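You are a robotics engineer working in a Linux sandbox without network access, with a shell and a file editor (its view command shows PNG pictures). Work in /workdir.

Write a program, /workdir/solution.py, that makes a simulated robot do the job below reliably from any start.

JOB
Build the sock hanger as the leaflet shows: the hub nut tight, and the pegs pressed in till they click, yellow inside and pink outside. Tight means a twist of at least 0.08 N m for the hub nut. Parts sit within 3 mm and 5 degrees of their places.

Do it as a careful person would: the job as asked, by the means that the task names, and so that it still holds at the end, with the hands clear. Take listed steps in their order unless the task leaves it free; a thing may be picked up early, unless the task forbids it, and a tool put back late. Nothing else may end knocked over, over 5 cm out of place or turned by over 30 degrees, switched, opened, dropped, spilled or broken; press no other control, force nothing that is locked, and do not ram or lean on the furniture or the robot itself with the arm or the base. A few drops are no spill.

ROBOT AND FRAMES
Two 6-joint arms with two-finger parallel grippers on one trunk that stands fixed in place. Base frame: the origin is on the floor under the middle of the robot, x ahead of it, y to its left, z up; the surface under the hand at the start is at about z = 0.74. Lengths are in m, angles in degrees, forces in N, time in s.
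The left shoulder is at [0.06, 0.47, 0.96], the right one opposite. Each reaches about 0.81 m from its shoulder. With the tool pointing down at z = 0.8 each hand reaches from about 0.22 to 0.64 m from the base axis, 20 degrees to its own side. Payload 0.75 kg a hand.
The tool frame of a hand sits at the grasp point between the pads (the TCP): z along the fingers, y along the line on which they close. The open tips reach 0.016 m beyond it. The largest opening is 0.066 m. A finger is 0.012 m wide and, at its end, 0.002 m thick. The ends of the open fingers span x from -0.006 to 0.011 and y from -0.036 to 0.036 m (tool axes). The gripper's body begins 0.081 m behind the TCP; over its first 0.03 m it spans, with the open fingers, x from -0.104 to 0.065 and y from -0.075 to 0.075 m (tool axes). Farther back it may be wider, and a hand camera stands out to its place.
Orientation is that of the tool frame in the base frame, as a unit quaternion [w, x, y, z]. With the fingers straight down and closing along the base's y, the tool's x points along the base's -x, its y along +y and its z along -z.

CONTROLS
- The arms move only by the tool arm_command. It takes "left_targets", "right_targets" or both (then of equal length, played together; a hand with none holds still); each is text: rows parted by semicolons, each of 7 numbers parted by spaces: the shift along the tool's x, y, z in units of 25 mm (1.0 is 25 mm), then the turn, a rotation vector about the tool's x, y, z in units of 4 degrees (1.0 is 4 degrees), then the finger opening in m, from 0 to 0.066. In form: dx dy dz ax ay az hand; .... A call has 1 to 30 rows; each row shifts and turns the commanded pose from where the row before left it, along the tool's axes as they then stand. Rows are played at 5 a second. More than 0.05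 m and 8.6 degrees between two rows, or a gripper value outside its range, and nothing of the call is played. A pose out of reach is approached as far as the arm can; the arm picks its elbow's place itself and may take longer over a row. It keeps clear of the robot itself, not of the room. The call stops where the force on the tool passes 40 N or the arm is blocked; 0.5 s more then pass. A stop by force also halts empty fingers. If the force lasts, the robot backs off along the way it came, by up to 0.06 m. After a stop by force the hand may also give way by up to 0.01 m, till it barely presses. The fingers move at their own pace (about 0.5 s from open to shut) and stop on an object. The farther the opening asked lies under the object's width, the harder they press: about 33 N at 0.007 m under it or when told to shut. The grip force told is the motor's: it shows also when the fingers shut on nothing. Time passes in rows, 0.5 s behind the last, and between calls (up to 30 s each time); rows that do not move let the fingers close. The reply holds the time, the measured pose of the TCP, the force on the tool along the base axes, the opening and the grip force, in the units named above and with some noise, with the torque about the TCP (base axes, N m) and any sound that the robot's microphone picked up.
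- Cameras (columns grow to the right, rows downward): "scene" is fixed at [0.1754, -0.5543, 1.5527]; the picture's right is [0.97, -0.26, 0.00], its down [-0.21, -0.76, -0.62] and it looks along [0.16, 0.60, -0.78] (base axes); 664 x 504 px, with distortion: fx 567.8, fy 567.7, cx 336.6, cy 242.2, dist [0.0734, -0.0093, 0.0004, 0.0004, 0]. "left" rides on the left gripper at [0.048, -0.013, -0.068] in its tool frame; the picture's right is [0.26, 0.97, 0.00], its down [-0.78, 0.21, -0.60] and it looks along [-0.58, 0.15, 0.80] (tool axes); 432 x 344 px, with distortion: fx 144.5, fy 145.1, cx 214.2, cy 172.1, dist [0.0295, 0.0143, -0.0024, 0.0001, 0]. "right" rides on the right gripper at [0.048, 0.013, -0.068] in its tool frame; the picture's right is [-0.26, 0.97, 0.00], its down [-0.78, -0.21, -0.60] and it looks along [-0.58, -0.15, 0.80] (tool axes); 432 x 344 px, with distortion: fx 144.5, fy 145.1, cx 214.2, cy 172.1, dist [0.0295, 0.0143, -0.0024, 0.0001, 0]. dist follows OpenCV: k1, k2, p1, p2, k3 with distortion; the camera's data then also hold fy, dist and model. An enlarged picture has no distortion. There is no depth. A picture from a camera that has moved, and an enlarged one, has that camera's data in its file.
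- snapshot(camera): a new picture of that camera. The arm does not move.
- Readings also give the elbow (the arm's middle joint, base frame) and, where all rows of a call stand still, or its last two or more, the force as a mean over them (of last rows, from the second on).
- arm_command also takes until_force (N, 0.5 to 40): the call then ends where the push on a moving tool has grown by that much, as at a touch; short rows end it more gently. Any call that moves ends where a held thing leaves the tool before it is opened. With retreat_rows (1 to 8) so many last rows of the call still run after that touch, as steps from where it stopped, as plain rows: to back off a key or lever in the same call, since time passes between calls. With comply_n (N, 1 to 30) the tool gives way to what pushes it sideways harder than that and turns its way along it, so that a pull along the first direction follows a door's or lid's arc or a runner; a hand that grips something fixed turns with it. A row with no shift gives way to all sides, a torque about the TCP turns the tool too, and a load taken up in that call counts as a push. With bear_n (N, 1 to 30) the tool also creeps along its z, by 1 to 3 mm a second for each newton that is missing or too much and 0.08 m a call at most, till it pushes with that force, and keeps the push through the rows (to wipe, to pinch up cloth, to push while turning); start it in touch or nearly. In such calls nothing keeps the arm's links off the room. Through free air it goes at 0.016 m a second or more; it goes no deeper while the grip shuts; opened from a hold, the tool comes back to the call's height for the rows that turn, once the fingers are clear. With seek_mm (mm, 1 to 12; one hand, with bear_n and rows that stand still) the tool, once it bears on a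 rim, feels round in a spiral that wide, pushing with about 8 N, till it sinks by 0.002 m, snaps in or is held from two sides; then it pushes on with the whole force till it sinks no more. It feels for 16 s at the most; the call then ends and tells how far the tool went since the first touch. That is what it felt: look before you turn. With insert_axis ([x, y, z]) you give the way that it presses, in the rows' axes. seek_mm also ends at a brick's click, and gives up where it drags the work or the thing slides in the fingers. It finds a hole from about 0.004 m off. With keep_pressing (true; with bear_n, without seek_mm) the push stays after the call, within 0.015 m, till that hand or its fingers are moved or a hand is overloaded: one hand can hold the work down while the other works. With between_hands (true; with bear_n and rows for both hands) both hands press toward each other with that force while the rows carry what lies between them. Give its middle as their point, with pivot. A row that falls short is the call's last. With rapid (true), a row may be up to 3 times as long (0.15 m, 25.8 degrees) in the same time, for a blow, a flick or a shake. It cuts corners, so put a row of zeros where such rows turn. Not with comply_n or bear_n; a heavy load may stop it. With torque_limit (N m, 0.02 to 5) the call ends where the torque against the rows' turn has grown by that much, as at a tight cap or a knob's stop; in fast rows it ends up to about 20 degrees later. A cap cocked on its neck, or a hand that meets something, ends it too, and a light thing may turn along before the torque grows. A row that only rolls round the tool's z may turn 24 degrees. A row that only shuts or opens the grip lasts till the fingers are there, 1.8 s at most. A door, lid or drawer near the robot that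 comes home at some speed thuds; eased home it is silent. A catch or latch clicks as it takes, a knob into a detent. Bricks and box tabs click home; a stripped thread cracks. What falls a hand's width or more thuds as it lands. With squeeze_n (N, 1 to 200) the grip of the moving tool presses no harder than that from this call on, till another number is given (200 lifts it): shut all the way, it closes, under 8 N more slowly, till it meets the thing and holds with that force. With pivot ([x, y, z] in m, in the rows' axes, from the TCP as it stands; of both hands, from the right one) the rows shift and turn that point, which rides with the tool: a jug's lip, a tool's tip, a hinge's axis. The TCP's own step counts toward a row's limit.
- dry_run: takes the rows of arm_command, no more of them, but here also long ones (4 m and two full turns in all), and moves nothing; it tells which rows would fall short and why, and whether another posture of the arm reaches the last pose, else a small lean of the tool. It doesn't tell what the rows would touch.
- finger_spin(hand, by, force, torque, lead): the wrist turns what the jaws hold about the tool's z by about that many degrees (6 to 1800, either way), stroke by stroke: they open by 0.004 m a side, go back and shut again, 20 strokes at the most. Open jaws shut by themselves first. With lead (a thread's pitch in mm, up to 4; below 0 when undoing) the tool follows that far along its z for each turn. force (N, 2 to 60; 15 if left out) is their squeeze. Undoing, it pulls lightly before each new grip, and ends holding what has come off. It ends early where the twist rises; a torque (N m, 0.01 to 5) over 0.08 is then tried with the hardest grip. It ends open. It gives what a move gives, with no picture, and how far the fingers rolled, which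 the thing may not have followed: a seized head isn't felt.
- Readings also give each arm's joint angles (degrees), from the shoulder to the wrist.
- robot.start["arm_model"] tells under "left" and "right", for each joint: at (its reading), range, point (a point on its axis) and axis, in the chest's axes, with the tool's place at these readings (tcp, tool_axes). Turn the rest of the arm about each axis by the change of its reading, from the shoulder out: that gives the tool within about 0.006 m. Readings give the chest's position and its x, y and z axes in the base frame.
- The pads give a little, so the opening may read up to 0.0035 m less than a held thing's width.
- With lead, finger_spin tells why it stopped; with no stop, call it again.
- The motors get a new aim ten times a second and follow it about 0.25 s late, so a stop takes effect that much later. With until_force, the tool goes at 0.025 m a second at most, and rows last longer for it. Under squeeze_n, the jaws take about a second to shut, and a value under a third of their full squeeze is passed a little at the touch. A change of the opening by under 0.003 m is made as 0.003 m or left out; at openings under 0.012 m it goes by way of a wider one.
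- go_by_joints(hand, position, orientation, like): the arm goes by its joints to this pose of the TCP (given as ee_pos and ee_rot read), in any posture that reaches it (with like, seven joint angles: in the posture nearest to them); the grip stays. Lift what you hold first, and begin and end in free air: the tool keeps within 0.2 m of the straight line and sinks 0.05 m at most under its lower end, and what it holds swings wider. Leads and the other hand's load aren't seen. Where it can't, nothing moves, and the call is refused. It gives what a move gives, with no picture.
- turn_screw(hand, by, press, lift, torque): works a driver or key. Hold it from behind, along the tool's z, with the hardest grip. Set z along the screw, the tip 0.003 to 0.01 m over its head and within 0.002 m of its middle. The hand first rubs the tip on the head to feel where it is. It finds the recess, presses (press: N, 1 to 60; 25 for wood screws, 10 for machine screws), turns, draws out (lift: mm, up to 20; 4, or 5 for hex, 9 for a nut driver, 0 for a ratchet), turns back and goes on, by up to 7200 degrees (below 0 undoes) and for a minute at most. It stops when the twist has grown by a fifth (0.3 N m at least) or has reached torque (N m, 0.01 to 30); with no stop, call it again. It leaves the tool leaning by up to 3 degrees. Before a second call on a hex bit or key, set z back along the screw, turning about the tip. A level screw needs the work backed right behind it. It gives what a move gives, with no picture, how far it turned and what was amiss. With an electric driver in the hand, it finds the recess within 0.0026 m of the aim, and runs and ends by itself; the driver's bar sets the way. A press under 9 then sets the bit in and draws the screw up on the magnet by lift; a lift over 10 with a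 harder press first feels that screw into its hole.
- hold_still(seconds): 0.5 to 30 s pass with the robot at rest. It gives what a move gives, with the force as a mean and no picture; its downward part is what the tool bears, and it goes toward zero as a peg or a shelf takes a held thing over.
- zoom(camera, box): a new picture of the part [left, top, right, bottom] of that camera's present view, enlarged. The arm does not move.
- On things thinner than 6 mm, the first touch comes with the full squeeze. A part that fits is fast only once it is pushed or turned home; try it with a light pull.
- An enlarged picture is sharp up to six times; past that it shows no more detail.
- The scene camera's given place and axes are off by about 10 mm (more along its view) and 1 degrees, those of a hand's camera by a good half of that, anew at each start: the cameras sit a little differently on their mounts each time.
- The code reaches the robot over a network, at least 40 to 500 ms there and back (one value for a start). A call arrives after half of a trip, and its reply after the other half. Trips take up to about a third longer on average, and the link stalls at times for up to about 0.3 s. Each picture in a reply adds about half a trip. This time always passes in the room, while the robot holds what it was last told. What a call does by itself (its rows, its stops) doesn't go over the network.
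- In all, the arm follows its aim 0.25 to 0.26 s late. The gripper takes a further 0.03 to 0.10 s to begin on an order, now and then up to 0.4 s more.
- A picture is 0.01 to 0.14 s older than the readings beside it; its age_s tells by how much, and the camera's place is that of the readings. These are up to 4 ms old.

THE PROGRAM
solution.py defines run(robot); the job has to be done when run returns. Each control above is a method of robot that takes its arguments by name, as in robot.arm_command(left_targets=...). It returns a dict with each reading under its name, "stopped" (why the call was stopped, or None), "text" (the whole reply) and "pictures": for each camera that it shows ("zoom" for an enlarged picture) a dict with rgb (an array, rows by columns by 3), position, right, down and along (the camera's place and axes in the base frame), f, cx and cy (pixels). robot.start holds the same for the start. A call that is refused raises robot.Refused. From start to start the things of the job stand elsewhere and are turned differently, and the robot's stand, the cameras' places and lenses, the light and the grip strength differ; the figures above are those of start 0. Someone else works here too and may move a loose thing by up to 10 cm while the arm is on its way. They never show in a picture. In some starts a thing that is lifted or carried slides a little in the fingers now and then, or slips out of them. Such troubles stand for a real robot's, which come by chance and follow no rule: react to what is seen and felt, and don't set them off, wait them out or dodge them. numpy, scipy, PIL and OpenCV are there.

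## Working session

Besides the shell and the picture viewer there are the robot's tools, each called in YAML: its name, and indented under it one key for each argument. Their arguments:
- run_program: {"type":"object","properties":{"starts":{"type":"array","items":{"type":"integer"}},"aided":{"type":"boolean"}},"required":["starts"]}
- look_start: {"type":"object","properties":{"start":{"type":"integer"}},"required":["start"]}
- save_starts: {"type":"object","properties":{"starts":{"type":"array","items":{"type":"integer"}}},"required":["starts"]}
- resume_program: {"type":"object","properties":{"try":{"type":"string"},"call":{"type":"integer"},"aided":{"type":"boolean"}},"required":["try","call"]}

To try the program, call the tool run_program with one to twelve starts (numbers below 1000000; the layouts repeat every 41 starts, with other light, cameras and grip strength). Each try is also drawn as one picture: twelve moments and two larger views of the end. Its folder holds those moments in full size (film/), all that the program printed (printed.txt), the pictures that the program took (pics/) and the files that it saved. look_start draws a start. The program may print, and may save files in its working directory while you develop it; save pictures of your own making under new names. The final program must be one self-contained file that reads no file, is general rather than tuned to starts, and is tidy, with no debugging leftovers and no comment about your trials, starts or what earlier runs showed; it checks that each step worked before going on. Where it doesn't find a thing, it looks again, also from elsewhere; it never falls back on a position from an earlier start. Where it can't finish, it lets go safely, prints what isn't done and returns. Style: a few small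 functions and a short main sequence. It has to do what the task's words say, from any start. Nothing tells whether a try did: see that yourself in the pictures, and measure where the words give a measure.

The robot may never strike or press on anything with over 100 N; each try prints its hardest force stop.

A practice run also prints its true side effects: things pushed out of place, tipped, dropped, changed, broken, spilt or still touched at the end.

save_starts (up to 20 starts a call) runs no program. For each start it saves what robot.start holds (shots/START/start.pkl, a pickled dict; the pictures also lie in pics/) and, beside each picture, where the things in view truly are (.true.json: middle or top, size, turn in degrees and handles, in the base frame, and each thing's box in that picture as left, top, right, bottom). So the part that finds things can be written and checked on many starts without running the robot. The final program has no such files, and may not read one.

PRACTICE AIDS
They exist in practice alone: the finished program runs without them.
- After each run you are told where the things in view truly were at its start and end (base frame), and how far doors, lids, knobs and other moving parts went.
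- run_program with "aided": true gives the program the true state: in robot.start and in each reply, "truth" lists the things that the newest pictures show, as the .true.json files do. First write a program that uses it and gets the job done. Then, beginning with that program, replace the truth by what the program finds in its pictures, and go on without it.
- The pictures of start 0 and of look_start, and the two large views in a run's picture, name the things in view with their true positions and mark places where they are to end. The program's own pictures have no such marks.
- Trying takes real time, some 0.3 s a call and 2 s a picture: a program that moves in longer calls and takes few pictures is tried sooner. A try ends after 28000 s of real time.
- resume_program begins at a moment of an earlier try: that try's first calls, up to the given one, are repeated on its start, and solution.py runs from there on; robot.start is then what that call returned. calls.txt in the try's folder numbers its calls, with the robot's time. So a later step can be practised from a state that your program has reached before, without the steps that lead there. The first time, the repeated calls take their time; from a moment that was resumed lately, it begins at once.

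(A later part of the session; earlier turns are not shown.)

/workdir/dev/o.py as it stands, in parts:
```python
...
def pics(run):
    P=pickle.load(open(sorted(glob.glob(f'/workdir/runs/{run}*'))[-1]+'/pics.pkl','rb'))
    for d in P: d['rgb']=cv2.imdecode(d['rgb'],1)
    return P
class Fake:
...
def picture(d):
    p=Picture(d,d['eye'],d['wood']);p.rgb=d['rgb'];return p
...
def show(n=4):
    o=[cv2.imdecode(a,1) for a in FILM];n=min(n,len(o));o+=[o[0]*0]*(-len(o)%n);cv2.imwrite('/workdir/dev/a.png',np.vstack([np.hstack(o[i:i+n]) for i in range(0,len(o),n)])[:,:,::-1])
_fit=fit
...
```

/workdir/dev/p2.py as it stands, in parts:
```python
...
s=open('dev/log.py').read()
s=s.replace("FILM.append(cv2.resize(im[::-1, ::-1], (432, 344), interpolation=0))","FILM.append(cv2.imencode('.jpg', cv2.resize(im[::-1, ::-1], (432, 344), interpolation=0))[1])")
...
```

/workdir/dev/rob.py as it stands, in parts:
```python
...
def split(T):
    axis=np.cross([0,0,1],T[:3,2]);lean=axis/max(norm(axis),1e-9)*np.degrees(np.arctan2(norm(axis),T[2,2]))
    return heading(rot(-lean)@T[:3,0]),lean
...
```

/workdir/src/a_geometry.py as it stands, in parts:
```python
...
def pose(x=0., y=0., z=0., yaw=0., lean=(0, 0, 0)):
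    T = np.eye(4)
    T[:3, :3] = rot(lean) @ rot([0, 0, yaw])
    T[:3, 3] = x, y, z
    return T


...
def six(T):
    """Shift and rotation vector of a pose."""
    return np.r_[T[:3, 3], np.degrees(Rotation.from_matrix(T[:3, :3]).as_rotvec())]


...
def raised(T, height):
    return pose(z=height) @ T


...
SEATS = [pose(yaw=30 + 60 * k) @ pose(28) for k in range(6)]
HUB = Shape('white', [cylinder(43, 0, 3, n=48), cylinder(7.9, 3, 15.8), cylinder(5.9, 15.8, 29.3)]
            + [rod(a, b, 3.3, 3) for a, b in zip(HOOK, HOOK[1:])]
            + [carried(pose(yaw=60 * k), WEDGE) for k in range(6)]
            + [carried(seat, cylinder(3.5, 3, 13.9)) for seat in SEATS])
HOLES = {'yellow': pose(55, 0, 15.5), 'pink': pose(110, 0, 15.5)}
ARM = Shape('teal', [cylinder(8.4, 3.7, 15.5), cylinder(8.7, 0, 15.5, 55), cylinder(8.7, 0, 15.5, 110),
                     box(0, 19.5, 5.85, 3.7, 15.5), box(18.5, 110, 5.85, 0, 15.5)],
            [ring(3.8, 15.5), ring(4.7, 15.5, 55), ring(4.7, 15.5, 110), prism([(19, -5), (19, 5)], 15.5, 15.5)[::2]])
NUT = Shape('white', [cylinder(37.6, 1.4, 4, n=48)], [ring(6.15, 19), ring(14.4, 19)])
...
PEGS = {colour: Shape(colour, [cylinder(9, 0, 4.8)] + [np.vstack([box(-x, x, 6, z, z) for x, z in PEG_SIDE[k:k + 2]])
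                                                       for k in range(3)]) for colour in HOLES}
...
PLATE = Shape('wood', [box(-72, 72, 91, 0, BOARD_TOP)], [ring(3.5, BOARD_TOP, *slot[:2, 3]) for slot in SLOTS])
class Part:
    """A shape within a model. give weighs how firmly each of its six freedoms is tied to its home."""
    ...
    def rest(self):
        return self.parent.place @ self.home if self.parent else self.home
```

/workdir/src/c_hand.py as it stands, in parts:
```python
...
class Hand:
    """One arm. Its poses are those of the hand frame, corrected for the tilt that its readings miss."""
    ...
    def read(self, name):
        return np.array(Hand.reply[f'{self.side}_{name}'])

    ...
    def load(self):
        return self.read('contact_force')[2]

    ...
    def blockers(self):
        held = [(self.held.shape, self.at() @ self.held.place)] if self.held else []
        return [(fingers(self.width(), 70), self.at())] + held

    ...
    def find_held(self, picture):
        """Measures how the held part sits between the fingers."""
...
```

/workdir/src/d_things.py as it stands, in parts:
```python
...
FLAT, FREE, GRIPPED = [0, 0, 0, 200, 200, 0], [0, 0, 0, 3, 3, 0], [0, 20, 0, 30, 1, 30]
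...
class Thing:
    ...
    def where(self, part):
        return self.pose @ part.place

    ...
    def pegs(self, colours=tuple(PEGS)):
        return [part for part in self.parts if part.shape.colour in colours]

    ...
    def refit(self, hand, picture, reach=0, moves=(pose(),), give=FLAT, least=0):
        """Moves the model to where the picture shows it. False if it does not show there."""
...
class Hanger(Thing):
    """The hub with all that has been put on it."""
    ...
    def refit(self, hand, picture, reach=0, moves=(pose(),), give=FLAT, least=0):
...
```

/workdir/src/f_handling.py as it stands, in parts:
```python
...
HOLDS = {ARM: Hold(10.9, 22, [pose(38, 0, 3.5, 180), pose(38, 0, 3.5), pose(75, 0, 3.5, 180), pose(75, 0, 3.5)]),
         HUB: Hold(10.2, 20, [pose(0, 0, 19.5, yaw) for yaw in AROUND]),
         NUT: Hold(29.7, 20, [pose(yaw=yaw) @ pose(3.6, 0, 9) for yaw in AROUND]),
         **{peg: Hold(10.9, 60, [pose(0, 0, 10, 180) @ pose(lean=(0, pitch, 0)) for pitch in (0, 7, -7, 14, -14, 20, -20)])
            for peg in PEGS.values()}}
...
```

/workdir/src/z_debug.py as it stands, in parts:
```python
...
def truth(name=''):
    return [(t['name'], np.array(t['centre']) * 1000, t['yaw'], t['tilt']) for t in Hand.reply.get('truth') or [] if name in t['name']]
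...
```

View /workdir/dev/a.png

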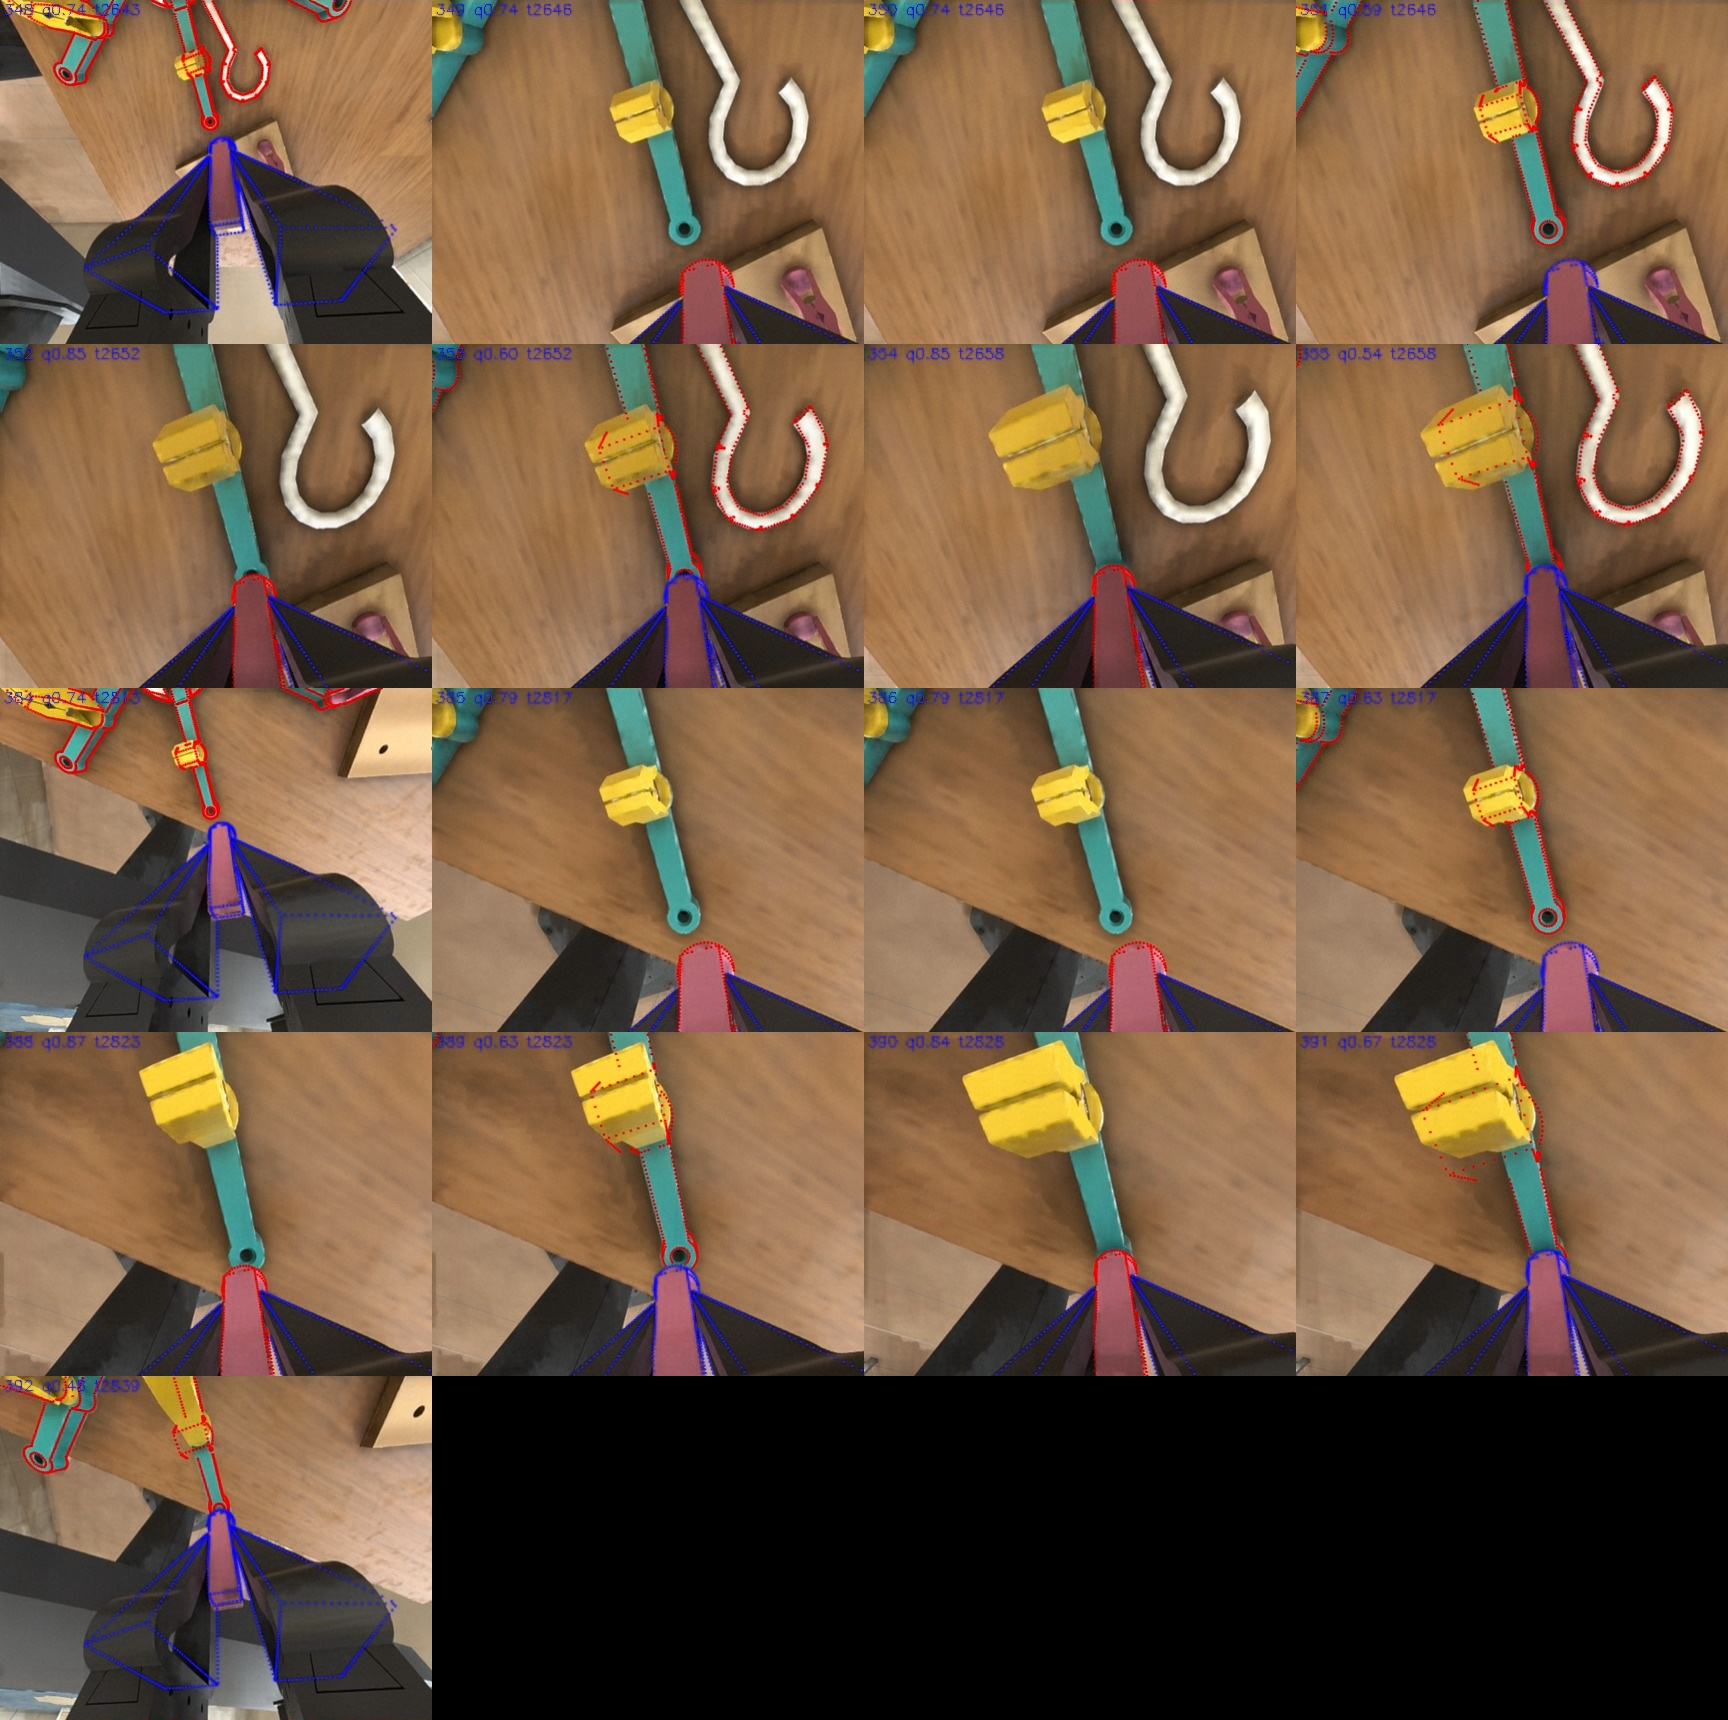

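```bash
cd /workdir && cat > dev/q1.py <<'EOF'
exec(open('dev/o.py').read())
import glob
def state(run, call):
    S=pickle.load(open(glob.glob(f'runs/{run}')[0]+'/states.pkl','rb'))
    name,call,d,a=[s for s in S if s[1]==call][0]
    sh=dict(hub=HUB,arm=ARM,nut=NUT,plate=PLATE,**PEGS)
    T,parts=d['things'][0]; H=Hanger(); H.pose,H.parts=T,[]
    for n,home,give,parent,place in parts:
        if n=='arm': home=min(SEATS,key=lambda s:norm(s-home))
        H.parts.append(Part(sh[n],home,give,None if parent is None else H.parts[parent])); H.parts[-1].place=place
    return H
if __name__=='__main__':
  for run,call in (('034_start13',1557),('034_start13',1578),('034_start13',1711),('034_start13',1733)):
    P=pics(run); S=pickle.load(open(f'runs/{run}/states.pkl','rb'))
    log=open(f'runs/{run}/log.txt').read().split(f'call {call} ')[1].split('\n')[1]; f=int(log.split(' f')[1].split()[0])
    d=[d for d in P if d['frame']==f-1][0]; p=picture(d); H=state(run,call)
    xyz=[float(v) for v in log.split('[')[2].split(']')[0].split()]; yaw=float(log.split(']')[2].split()[0])
    for q in H.pegs(): q.give=[60,60,0.5,60,60,2]
    T=pose(*xyz,yaw)
    for it in range(3): T,q=_fit(p,H.parts,[T],Fake(d).blockers(),0,FREE)
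    print(run,f,'%.2f'%q,[six(inv(x.rest())@x.place)[2].round(1) for x in H.pegs()],[round(x.match,2) for x in H.parts])
EOF
python dev/q1.py; python - <<'EOF'
import pickle
for t in pickle.load(open('/workdir/runs/034_start1/truth.pkl','rb')): print(t['name'],t['centre'],t['yaw'],t['tilt'],t.get('foot_top_z'))
EOF
```

```text
034_start13 359 0.72 [np.float64(-0.5), np.float64(4.3), np.float64(0.7), np.float64(0.0), np.float64(1.2), np.float64(1.3)] [np.float64(0.81), np.float64(0.36), np.float64(0.91), np.float64(0.4), np.float64(0.65), np.float64(0.9), np.float64(0.9), np.float64(0.65), np.float64(0.83), np.float64(0.45), np.float64(0.82), nan, np.float64(0.55), np.float64(0.89)]
034_start13 368 0.82 [np.float64(1.0), np.float64(1.6), np.float64(1.0), np.float64(0.0), np.float64(1.0), np.float64(2.2)] [np.float64(0.81), np.float64(0.92), np.float64(0.97), np.float64(0.58), np.float64(0.69), np.float64(0.9), np.float64(0.89), np.float64(0.71), np.float64(0.87), np.float64(0.85), np.float64(0.87), nan, np.float64(0.49), np.float64(0.92)]
034_start13 411 0.81 [np.float64(1.2), np.float64(0.7), np.float64(1.6), np.float64(0.6), np.float64(1.7), np.float64(-1.3), np.float64(1.8), np.float64(0.3)] [np.float64(0.77), np.float64(0.92), np.float64(0.9), np.float64(0.83), np.float64(0.83), np.float64(0.89), np.float64(0.89), np.float64(0.7), np.float64(0.84), np.float64(0.82), np.float64(0.88), np.float64(0.86), np.float64(0.83), np.float64(0.57), np.float64(0.87), np.float64(0.59)]
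034_start13 417 0.81 [np.float64(1.7), np.float64(0.9), np.float64(1.8), np.float64(0.7), np.float64(1.4), np.float64(-1.9), np.float64(1.7), np.float64(0.1)] [np.float64(0.73), np.float64(0.91), np.float64(0.91), np.float64(0.93), np.float64(0.83), np.float64(0.87), np.float64(0.87), np.float64(0.74), np.float64(0.79), np.float64(0.81), np.float64(0.93), np.float64(0.88), np.float64(0.83), np.float64(0.67), np.float64(0.82), np.float64(0.52)]
hanger hub [0.32, -0.135, 0.755] 140.0 0 [0.739, 0.771]
hanger arm [0.273, -0.127, 0.748] -160.0 0 [0.74, 0.756]
hanger arm [0.287, -0.045, 0.748] 141.0 0 [0.74, 0.756]
hanger arm [0.429, -0.07, 0.748] 21.0 0 [0.74, 0.756]
hanger arm [0.365, -0.016, 0.748] 81.0 0 [0.74, 0.756]
hanger arm [0.415, -0.152, 0.748] -39.0 0 [0.74, 0.756]
hanger arm [0.337, -0.181, 0.748] -99.0 0 [0.74, 0.756]
yellow hanger peg [0.338, -0.181, 0.783] -98.0 0 [0.746, 0.82]
pink hanger peg [0.374, 0.038, 0.783] 79.0 1 [0.746, 0.82]
yellow hanger peg [0.287, -0.045, 0.783] 140.0 0 [0.746, 0.82]
pink hanger peg [0.48, -0.05, 0.783] 21.0 0 [0.746, 0.82]
yellow hanger peg [0.365, -0.016, 0.783] 81.0 0 [0.746, 0.821]
pink hanger peg [0.244, -0.01, 0.783] 141.0 1 [0.746, 0.82]
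yellow hanger peg [0.273, -0.127, 0.783] -164.0 0 [0.746, 0.82]
pink hanger peg [0.458, -0.186, 0.783] -38.0 1 [0.746, 0.82]
yellow hanger peg [0.429, -0.07, 0.783] 21.0 0 [0.746, 0.82]
```

```bash
cd /workdir && sed -n '/align_arms/,$p' runs/034_start1/log.txt | cut -c1-150; echo; grep -v "^  compare\|^  leave\|snap\|^  put" runs/034_start34/log.txt | cut -c1-150 | sed -n '/choose_site/,$p' | grep -v "^== \|peg yellow\|peg pink" | tail -42
```

```text
== align_arms call 1382 t1928
 inspect hub f349 t1943 [345.  -98.6] True q0.78 right [353.1 -95.8 740.7] -129 [12.9  1.8  8.5 -2.5 -4.1  6.7]
 inspect hub f354 t1984 [ 354.4 -100. ] True q0.77 right [352.7 -96.5 740.6] -129 [ 8.8  1.9 11.6 -2.5 -3.8  6.7]
 inspect hub f357 t2001 [352.7 -96.5] True q0.75 left [350.2 -95.9 744.6] -131 [ 4.4  1.6 11.5 -3.2 -4.8  6.7]
 inspect hub f362 t2043 [350.5 -97.7] True q0.79 right [352.8 -95.9 740.9] -128 [ 2.5  0.7  2.6 -3.8 -5.3  5.3]
 inspect hub f367 t2082 [ 348.3 -103.5] True q0.73 right [352.6 -95.1 740.1] -128 [ 2.7  0.4  0.8 -3.7 -5.   0.6]
 inspect hub f372 t2119 [349.3 -97.9] True q0.80 right [353.  -96.2 739.9] -128 [ 2.2  0.1  1.9 -4.4  2.8 -0.1]
 inspect hub f377 t2155 [352.1 -94.7] True q0.79 right [353.2 -95.8 740.2] -127 [ 1.4 -0.7  0.1 -0.9  1.9 -0.9]
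 inspect hub f382 t2192 [349.4 -97.7] True q0.79 right [352.8 -95.1 740.6] -126 [ 0.2 -1.4 -0.9 -1.5  1.1 -1.7]
 inspect hub f387 t2230 [ 349.7 -102.8] True q0.74 right [353.2 -96.7 740.9] -127 [ 1.9 -0.3  0.5 -0.6  2.1 -0.6]
 inspect hub f392 t2268 [349.3 -98. ] True q0.79 right [353.1 -95.4 740.7] -127 [ 1.5 -0.7 -0.5 -1.   1.4 -1. ]
 inspect hub f397 t2310 [ 354.6 -100.4] True q0.84 right [353.5 -96.5 740.7] -127 [ 2.1  0.   2.2 -0.3  2.1 -0.4]
 inspect hub f400 t2326 [353.5 -96.5] True q0.67 left [349.3 -96.7 744.2] -130 [ 2.9 -0.2  2.6 -0.8  0.6 -4.7]
 inspect hub f405 t2366 [349.9 -97.8] True q0.84 right [353.3 -96.5 740.3] -128 [ 2.7  0.5 -1.1  0.1  2.5  0.1]
 inspect hub f410 t2402 [ 354.5 -101.3] True q0.85 right [353.1 -95.9 740.6] -128 [ 2.7  0.4 -1.2  0.1  2.4 -0. ]
 inspect hub f415 t2443 [ 354.7 -100. ] True q0.86 right [353.1 -96.3 740.2] -128 [ 3.1  0.9 -0.5  0.5  2.9  0.6]
 inspect hub f420 t2478 [ 354.4 -101.2] True q0.85 right [353.5 -96.2 740.7] -128 [ 2.8  0.8 -0.7  0.3  2.7  0.3]
 inspect hub f425 t2517 [ 354.7 -100.4] True q0.85 right [353.  -96.1 740.4] -128 [ 1.3  1.  -0.3  0.6  3.   0.6]
 inspect hub f430 t2554 [349.4 -97.8] True q0.80 right [353.  -95.5 740. ] -128 [ 1.   0.8 -0.6  0.5  2.8  0.5]
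 inspect hub f435 t2591 [349.6 -98. ] True q0.84 right [352.7 -96.3 740.2] -128 [ 0.7  0.6 -2.3  0.3  2.1  0.5]
 inspect hub f438 t2608 [352.7 -96.3] True q0.75 left [351.9 -95.9 742.7] -129 [ 0.2 -0.1 -1.4 -1.2  0.2 -0.1]
 inspect hub f443 t2649 [350.9 -97.3] True q0.83 right [353.4 -96.7 740. ] -127 [-0.8 -0.6 -3.4 -1.1  0.6 -0.9]
 inspect hub f446 t2665 [353.4 -96.7] True q0.74 left [351.4 -96.3 744.6] -129 [-0.6 -1.2 -1.7 -2.2 -1.4 -1.1]
the arms do not stay in line; trying again
== align_arms call 1796 t2690
 inspect hub f451 t2706 [350.9 -97.7] True q0.86 right [353.5 -95.7 740.4] -128 [ 0.4  0.3  0.3  0.   1.6 -0. ]
 inspect hub f456 t2743 [349.3 -97.8] True q0.86 right [353.2 -96.3 740.5] -128 [0.5 0.4 0.4 0.1 0.7 0.1]
cpu 414 frames 456 pictures 346

  take f186 t1278 right peg board [ 288.1 -248.9  755.3] q0.82 gap 10.9 lean 0 [-1.2 -0.9 -0.3]
  take f199 t1350 right peg board [ 254.5 -190.   754.2] q0.66 gap 10.9 lean 0 [ 0.2  0.1 -0.1]
   MOVING 199 [-0.5 -0.9  2.5]
  take f213 t1422 right peg board [ 305.3 -201.6  755.8] q0.67 gap 10.9 lean 0 [-0.7 -0.2  0.6]
the peg board is not where it was; trying again
 inspect hub f229 t1498 [ 535.  -220.8] True q0.80 right [ 538.9 -215.2  740. ] -33 [6.7 3.7 6.5 7.9 6.6 9.2]
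 inspect peg board f231 t1505 [ 293.1 -220.1] True q0.88 right [ 298.  -218.6  737.6] 160 
  take f233 t1534 right peg board [ 348.6 -215.4  750.8] q0.68 gap 10.9 lean 20 [-1.1  1.3 -0.4]
  take f249 t1604 right peg board [ 268.8 -144.5  751.4] q0.61 gap 10.9 lean 20 [-0.1 -1.  -0.5]
  take f264 t1674 right hub [ 537.1 -214.7  755.5] q0.75 gap 29.4 lean 0 [-0.3 -0.8  0.4]
 inspect hub f267 t1695 [ 545. -230.] True q0.83 right [ 551.7 -228.3  739.9] -33 [7.8 4.7 6.8 8.8 7.9 9.7]
  take f269 t1723 right peg board [ 236.4 -268.9  756.9] q0.82 gap 10.9 lean 20 [ 1.1 -1.7 -0.1]
  take f281 t1799 right peg board [ 281.5 -282.9  756.4] q0.83 gap 10.9 lean 0 [-0.7  0.2  0.4]
the hanger is not where it was; trying again
 inspect hub f291 t1835 [ 542.2 -229.4] True q0.78 right [ 551.6 -229.4  740.3] -34 [9.5 4.1 7.  8.8 8.5 9.8]
 inspect peg board f303 t1883 [ 307.8 -219.3] True q0.90 right [ 303.8 -212.9  737.1] 159 
  take f305 t1911 right peg board [ 330.1 -294.   755.9] q0.77 gap 10.9 lean 0 [-1.5  0.1  1.3]
 inspect hub f318 t1972 [ 548.3 -237.7] True q0.74 right [ 547.7 -228.7  740.1] -31 [6.9 1.8 4.3 5.9 2.2 6.3]
  take f320 t1998 right peg board [ 343.9 -250.5  755.1] q0.91 gap 10.9 lean 7 [-0.9  0.9  0.3]
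  take f343 t2093 right hub [ 545.3 -228.1  755.2] q0.72 gap 29.6 lean 0 [0.  0.9 0.6]
 inspect hub f346 t2121 [ 545. -230.] True q0.77 right [ 547.5 -230.8  740.6] 147 [7.6 2.6 6.2 6.7 3.  6.9]
  take f348 t2148 right peg board [ 324.7 -146.8  755. ] q0.60 gap 10.9 lean 0 [-0.8 -1.1  0.1]
  take f361 t2217 right peg board [ 373.6 -160.8  756.9] q0.65 gap 10.9 lean 0 [-2.1  0.4  1.1]
 inspect hub f373 t2278 [ 541.2 -241. ] True q0.77 right [ 543.6 -231.9  740.4] 147 [5.1 3.7 7.5 6.3 2.6 9.4]
 inspect hub f378 t2318 [ 546.2 -228. ] True q0.78 right [ 542.7 -233.5  739.9] 146 [ 5.9  5.   9.7  6.8  3.6 -2.6]
 inspect hub f383 t2356 [ 544.1 -228. ] True q0.70 right [ 543.2 -233.7  740.1] 146 [ 6.7  5.5  2.7  7.7  4.4 -1.9]
 inspect hub f388 t2397 [ 541.  -238.2] True q0.72 right [ 544.7 -231.7  740.5] 144 [ 8.6  7.5  4.9  0.3  5.9 -0.4]
 inspect hub f393 t2439 [ 539.1 -231.6] True q0.73 right [ 544.1 -231.2  740.3] 143 [-0.7  9.   5.8  1.7  7.1  0.8]
 inspect hub f398 t2485 [ 539.7 -227.6] True q0.69 right [ 543.2 -232.1  739.9] 143 [-0.1  1.   6.1  2.1  7.7  1.4]
 inspect hub f403 t2526 [ 548.6 -235.1] True q0.72 right [ 544.7 -231.4  739.8] 143 [0.2 1.6 7.4 2.6 3.1 1.9]
the hub is not where it was; trying again
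 inspect hub f407 t2545 [ 544.7 -231.4] True q0.72 right [ 544.3 -232.   740. ] 142 [0.3 1.7 7.  2.7 3.2 2.2]
the hub is not where it was; trying again
 inspect hub f411 t2564 [ 544.3 -232. ] True q0.72 right [ 544.3 -231.7  739.8] 142 [0.4 1.8 7.7 2.7 3.2 2.2]
the hub is not where it was; trying again
 inspect hub f415 t2583 [ 544.3 -231.7] True q0.72 right [ 544.3 -231.6  739.7] 142 [0.4 1.8 7.8 2.8 3.3 2.3]
the hub is not where it was; trying again
 inspect hub f419 t2603 [ 544.3 -231.6] True q0.70 right [ 544.3 -231.8  739.7] 142 [0.5 1.9 7.4 2.9 3.3 2.3]
the hub is not where it was; trying again
 inspect hub f423 t2622 [ 544.3 -231.8] True q0.71 right [ 544.1 -231.4  739.6] 142 [0.4 1.9 7.7 2.9 3.3 2.3]
Not finished: the hub is not where it was.
cpu 324 frames 424 pictures 328
```

```bash
cd /workdir && cat > dev/q2.py <<'EOF'
__name__='x'; exec(open('dev/q1.py').read())
run='034_start13'; P=pics(run)
def replay(call,f0,f1,xyz,yaw,dz,give=FLAT,draw_=False):
    H=state(run,call); H.pose=pose(*xyz,yaw)
    for p in H.pegs(): p.home=raised(p.home,dz); p.place=raised(p.place,dz)
    out=[]
    seq=[d for d in P if f0<=d['frame']<=f1]
    for i,d in enumerate(seq):
        p=picture(d); h=Fake(d); h.straighten=level
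        h.held=Part(PEGS['pink'],inv(HOLDS[PEGS['pink']].grips[0]),GRIPPED)
        if i: Hand.find_held(h,p)
        H.least=0
        (globals().__setitem__('fit',fit0 if draw_ else _fit))
        H.refit(h,p,25 if i==0 else 0,give=FREE if i==0 else give)
        (globals().__setitem__('fit',_fit))
        tip=d['at']@h.held.place
        arm=min(H.arms,key=lambda a:norm((H.where(a)@HOLES['pink']-tip)[:2,3]))
        hole=H.where(arm)@raised(HOLES['pink'],dz)
        out.append(f"q{H.match:.2f} {six(inv(hole)@tip)[:3]} z{hole[2,3]:.1f}")
    print(call,dz,' | '.join(out))
fit0=fit; fit=_fit
for dz in (0,1.2,1.7,2.1,2.6):
    replay(1521,348,355,(405.9,49.3,747.6),-55,dz,draw_=dz==1.7)
    replay(1613,384,391,(404.7,40.6,747.9),-51,dz,draw_=dz==1.7)
    replay(1661,396,403,(391.7,24.8,748.4),-55,dz,draw_=dz==1.7)
show()
EOF
python dev/q2.py
```

```text
1521 0 q0.70 [-2.9  9.3 75.3] z760.0 | q0.58 [-3.6  8.4 73.4] z759.7 | q0.57 [-3.2  0.3 23.2] z759.3 | q0.53 [-1.1  0.2 10.6] z758.4
1613 0 q0.77 [-3.  10.8 74.1] z762.1 | q0.74 [-4.8  9.8 72.8] z763.1 | q0.84 [ 3.3 -3.2 20.3] z764.7 | q0.80 [ 1.2 -0.4  4. ] z763.6
1661 0 q0.54 [-8.5  6.7 77.5] z759.8 | q0.54 [-9.6  5.9 78. ] z758.0 | q0.63 [-1.3 -2.  26.4] z759.2 | q0.61 [-3.5 -0.6  2. ] z766.5
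1521 1.2 q0.71 [-3.1  9.4 74.6] z760.7 | q0.58 [-3.6  8.4 72.1] z761.0 | q0.60 [-2.7  0.6 21.6] z760.9 | q0.54 [-1.1  0.2  9.5] z759.5
1613 1.2 q0.79 [-2.7 10.8 73. ] z763.2 | q0.76 [-5.   9.8 72.5] z763.4 | q0.84 [ 3.3 -3.1 20.4] z764.6 | q0.78 [ 1.2 -0.4  3.9] z763.6
1661 1.2 q0.56 [-8.5  7.2 78.6] z758.7 | q0.42 [-11.3   5.8  82. ] z754.0 | q0.57 [-1.9 -2.  30.5] z755.2 | q0.41 [-4.9  0.2 17.6] z750.8
1521 1.7 q0.71 [-3.4  9.6 74.2] z761.1 | q0.60 [-3.6  8.4 71.6] z761.5 | q0.58 [-2.6  0.6 20.9] z761.5 | q0.53 [-1.1  0.2  8.9] z760.0
1613 1.7 q0.81 [-2.5 10.9 73.1] z763.1 | q0.77 [-5.   9.8 72.1] z763.8 | q0.75 [ 3.1 -2.9 18.7] z766.3 | q0.80 [ 1.2 -0.4  4. ] z763.6
1661 1.7 q0.63 [-6.7  7.  72.5] z764.9 | q0.59 [-7.9  5.5 71.8] z764.2 | q0.61 [ 0.6 -2.  25.1] z760.6 | q0.54 [-2.  -0.4  1.4] z767.0
1521 2.1 q0.73 [-3.5  9.6 73.9] z761.4 | q0.66 [-3.3  8.3 70.2] z762.9 | q0.58 [-2.4  0.6 20.2] z762.3 | q0.52 [-1.   0.2  8.3] z760.6
1613 2.1 q0.79 [-2.3 11.  73.1] z763.1 | q0.76 [-5.   9.9 71.8] z764.1 | q0.76 [ 3.1 -2.9 18.6] z766.5 | q0.78 [ 1.2 -0.4  4. ] z763.6
1661 2.1 q0.63 [-6.7  7.  72.3] z765.1 | q0.59 [-7.9  5.5 71.6] z764.4 | q0.60 [ 0.3 -2.  23.2] z762.4 | q0.55 [-2.1 -0.4  1.3] z767.1
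1521 2.6 q0.74 [-3.5  9.6 73.5] z761.7 | q0.66 [-3.4  8.3 70.1] z763.0 | q0.58 [-2.1  0.6 19.6] z762.9 | q0.50 [-1.   0.2  7.6] z761.3
1613 2.6 q0.79 [-2.3 11.  72.9] z763.3 | q0.75 [-5.   9.8 71.1] z764.8 | q0.80 [ 3.1 -2.9 18.7] z766.3 | q0.76 [ 1.2 -0.4  4. ] z763.6
1661 2.6 q0.60 [-6.8  6.9 70.9] z766.4 | q0.58 [-8.4  5.5 72.4] z763.6 | q0.59 [ 0.3 -2.  22.7] z762.9 | q0.55 [-2.1 -0.3  1.2] z767.2
```

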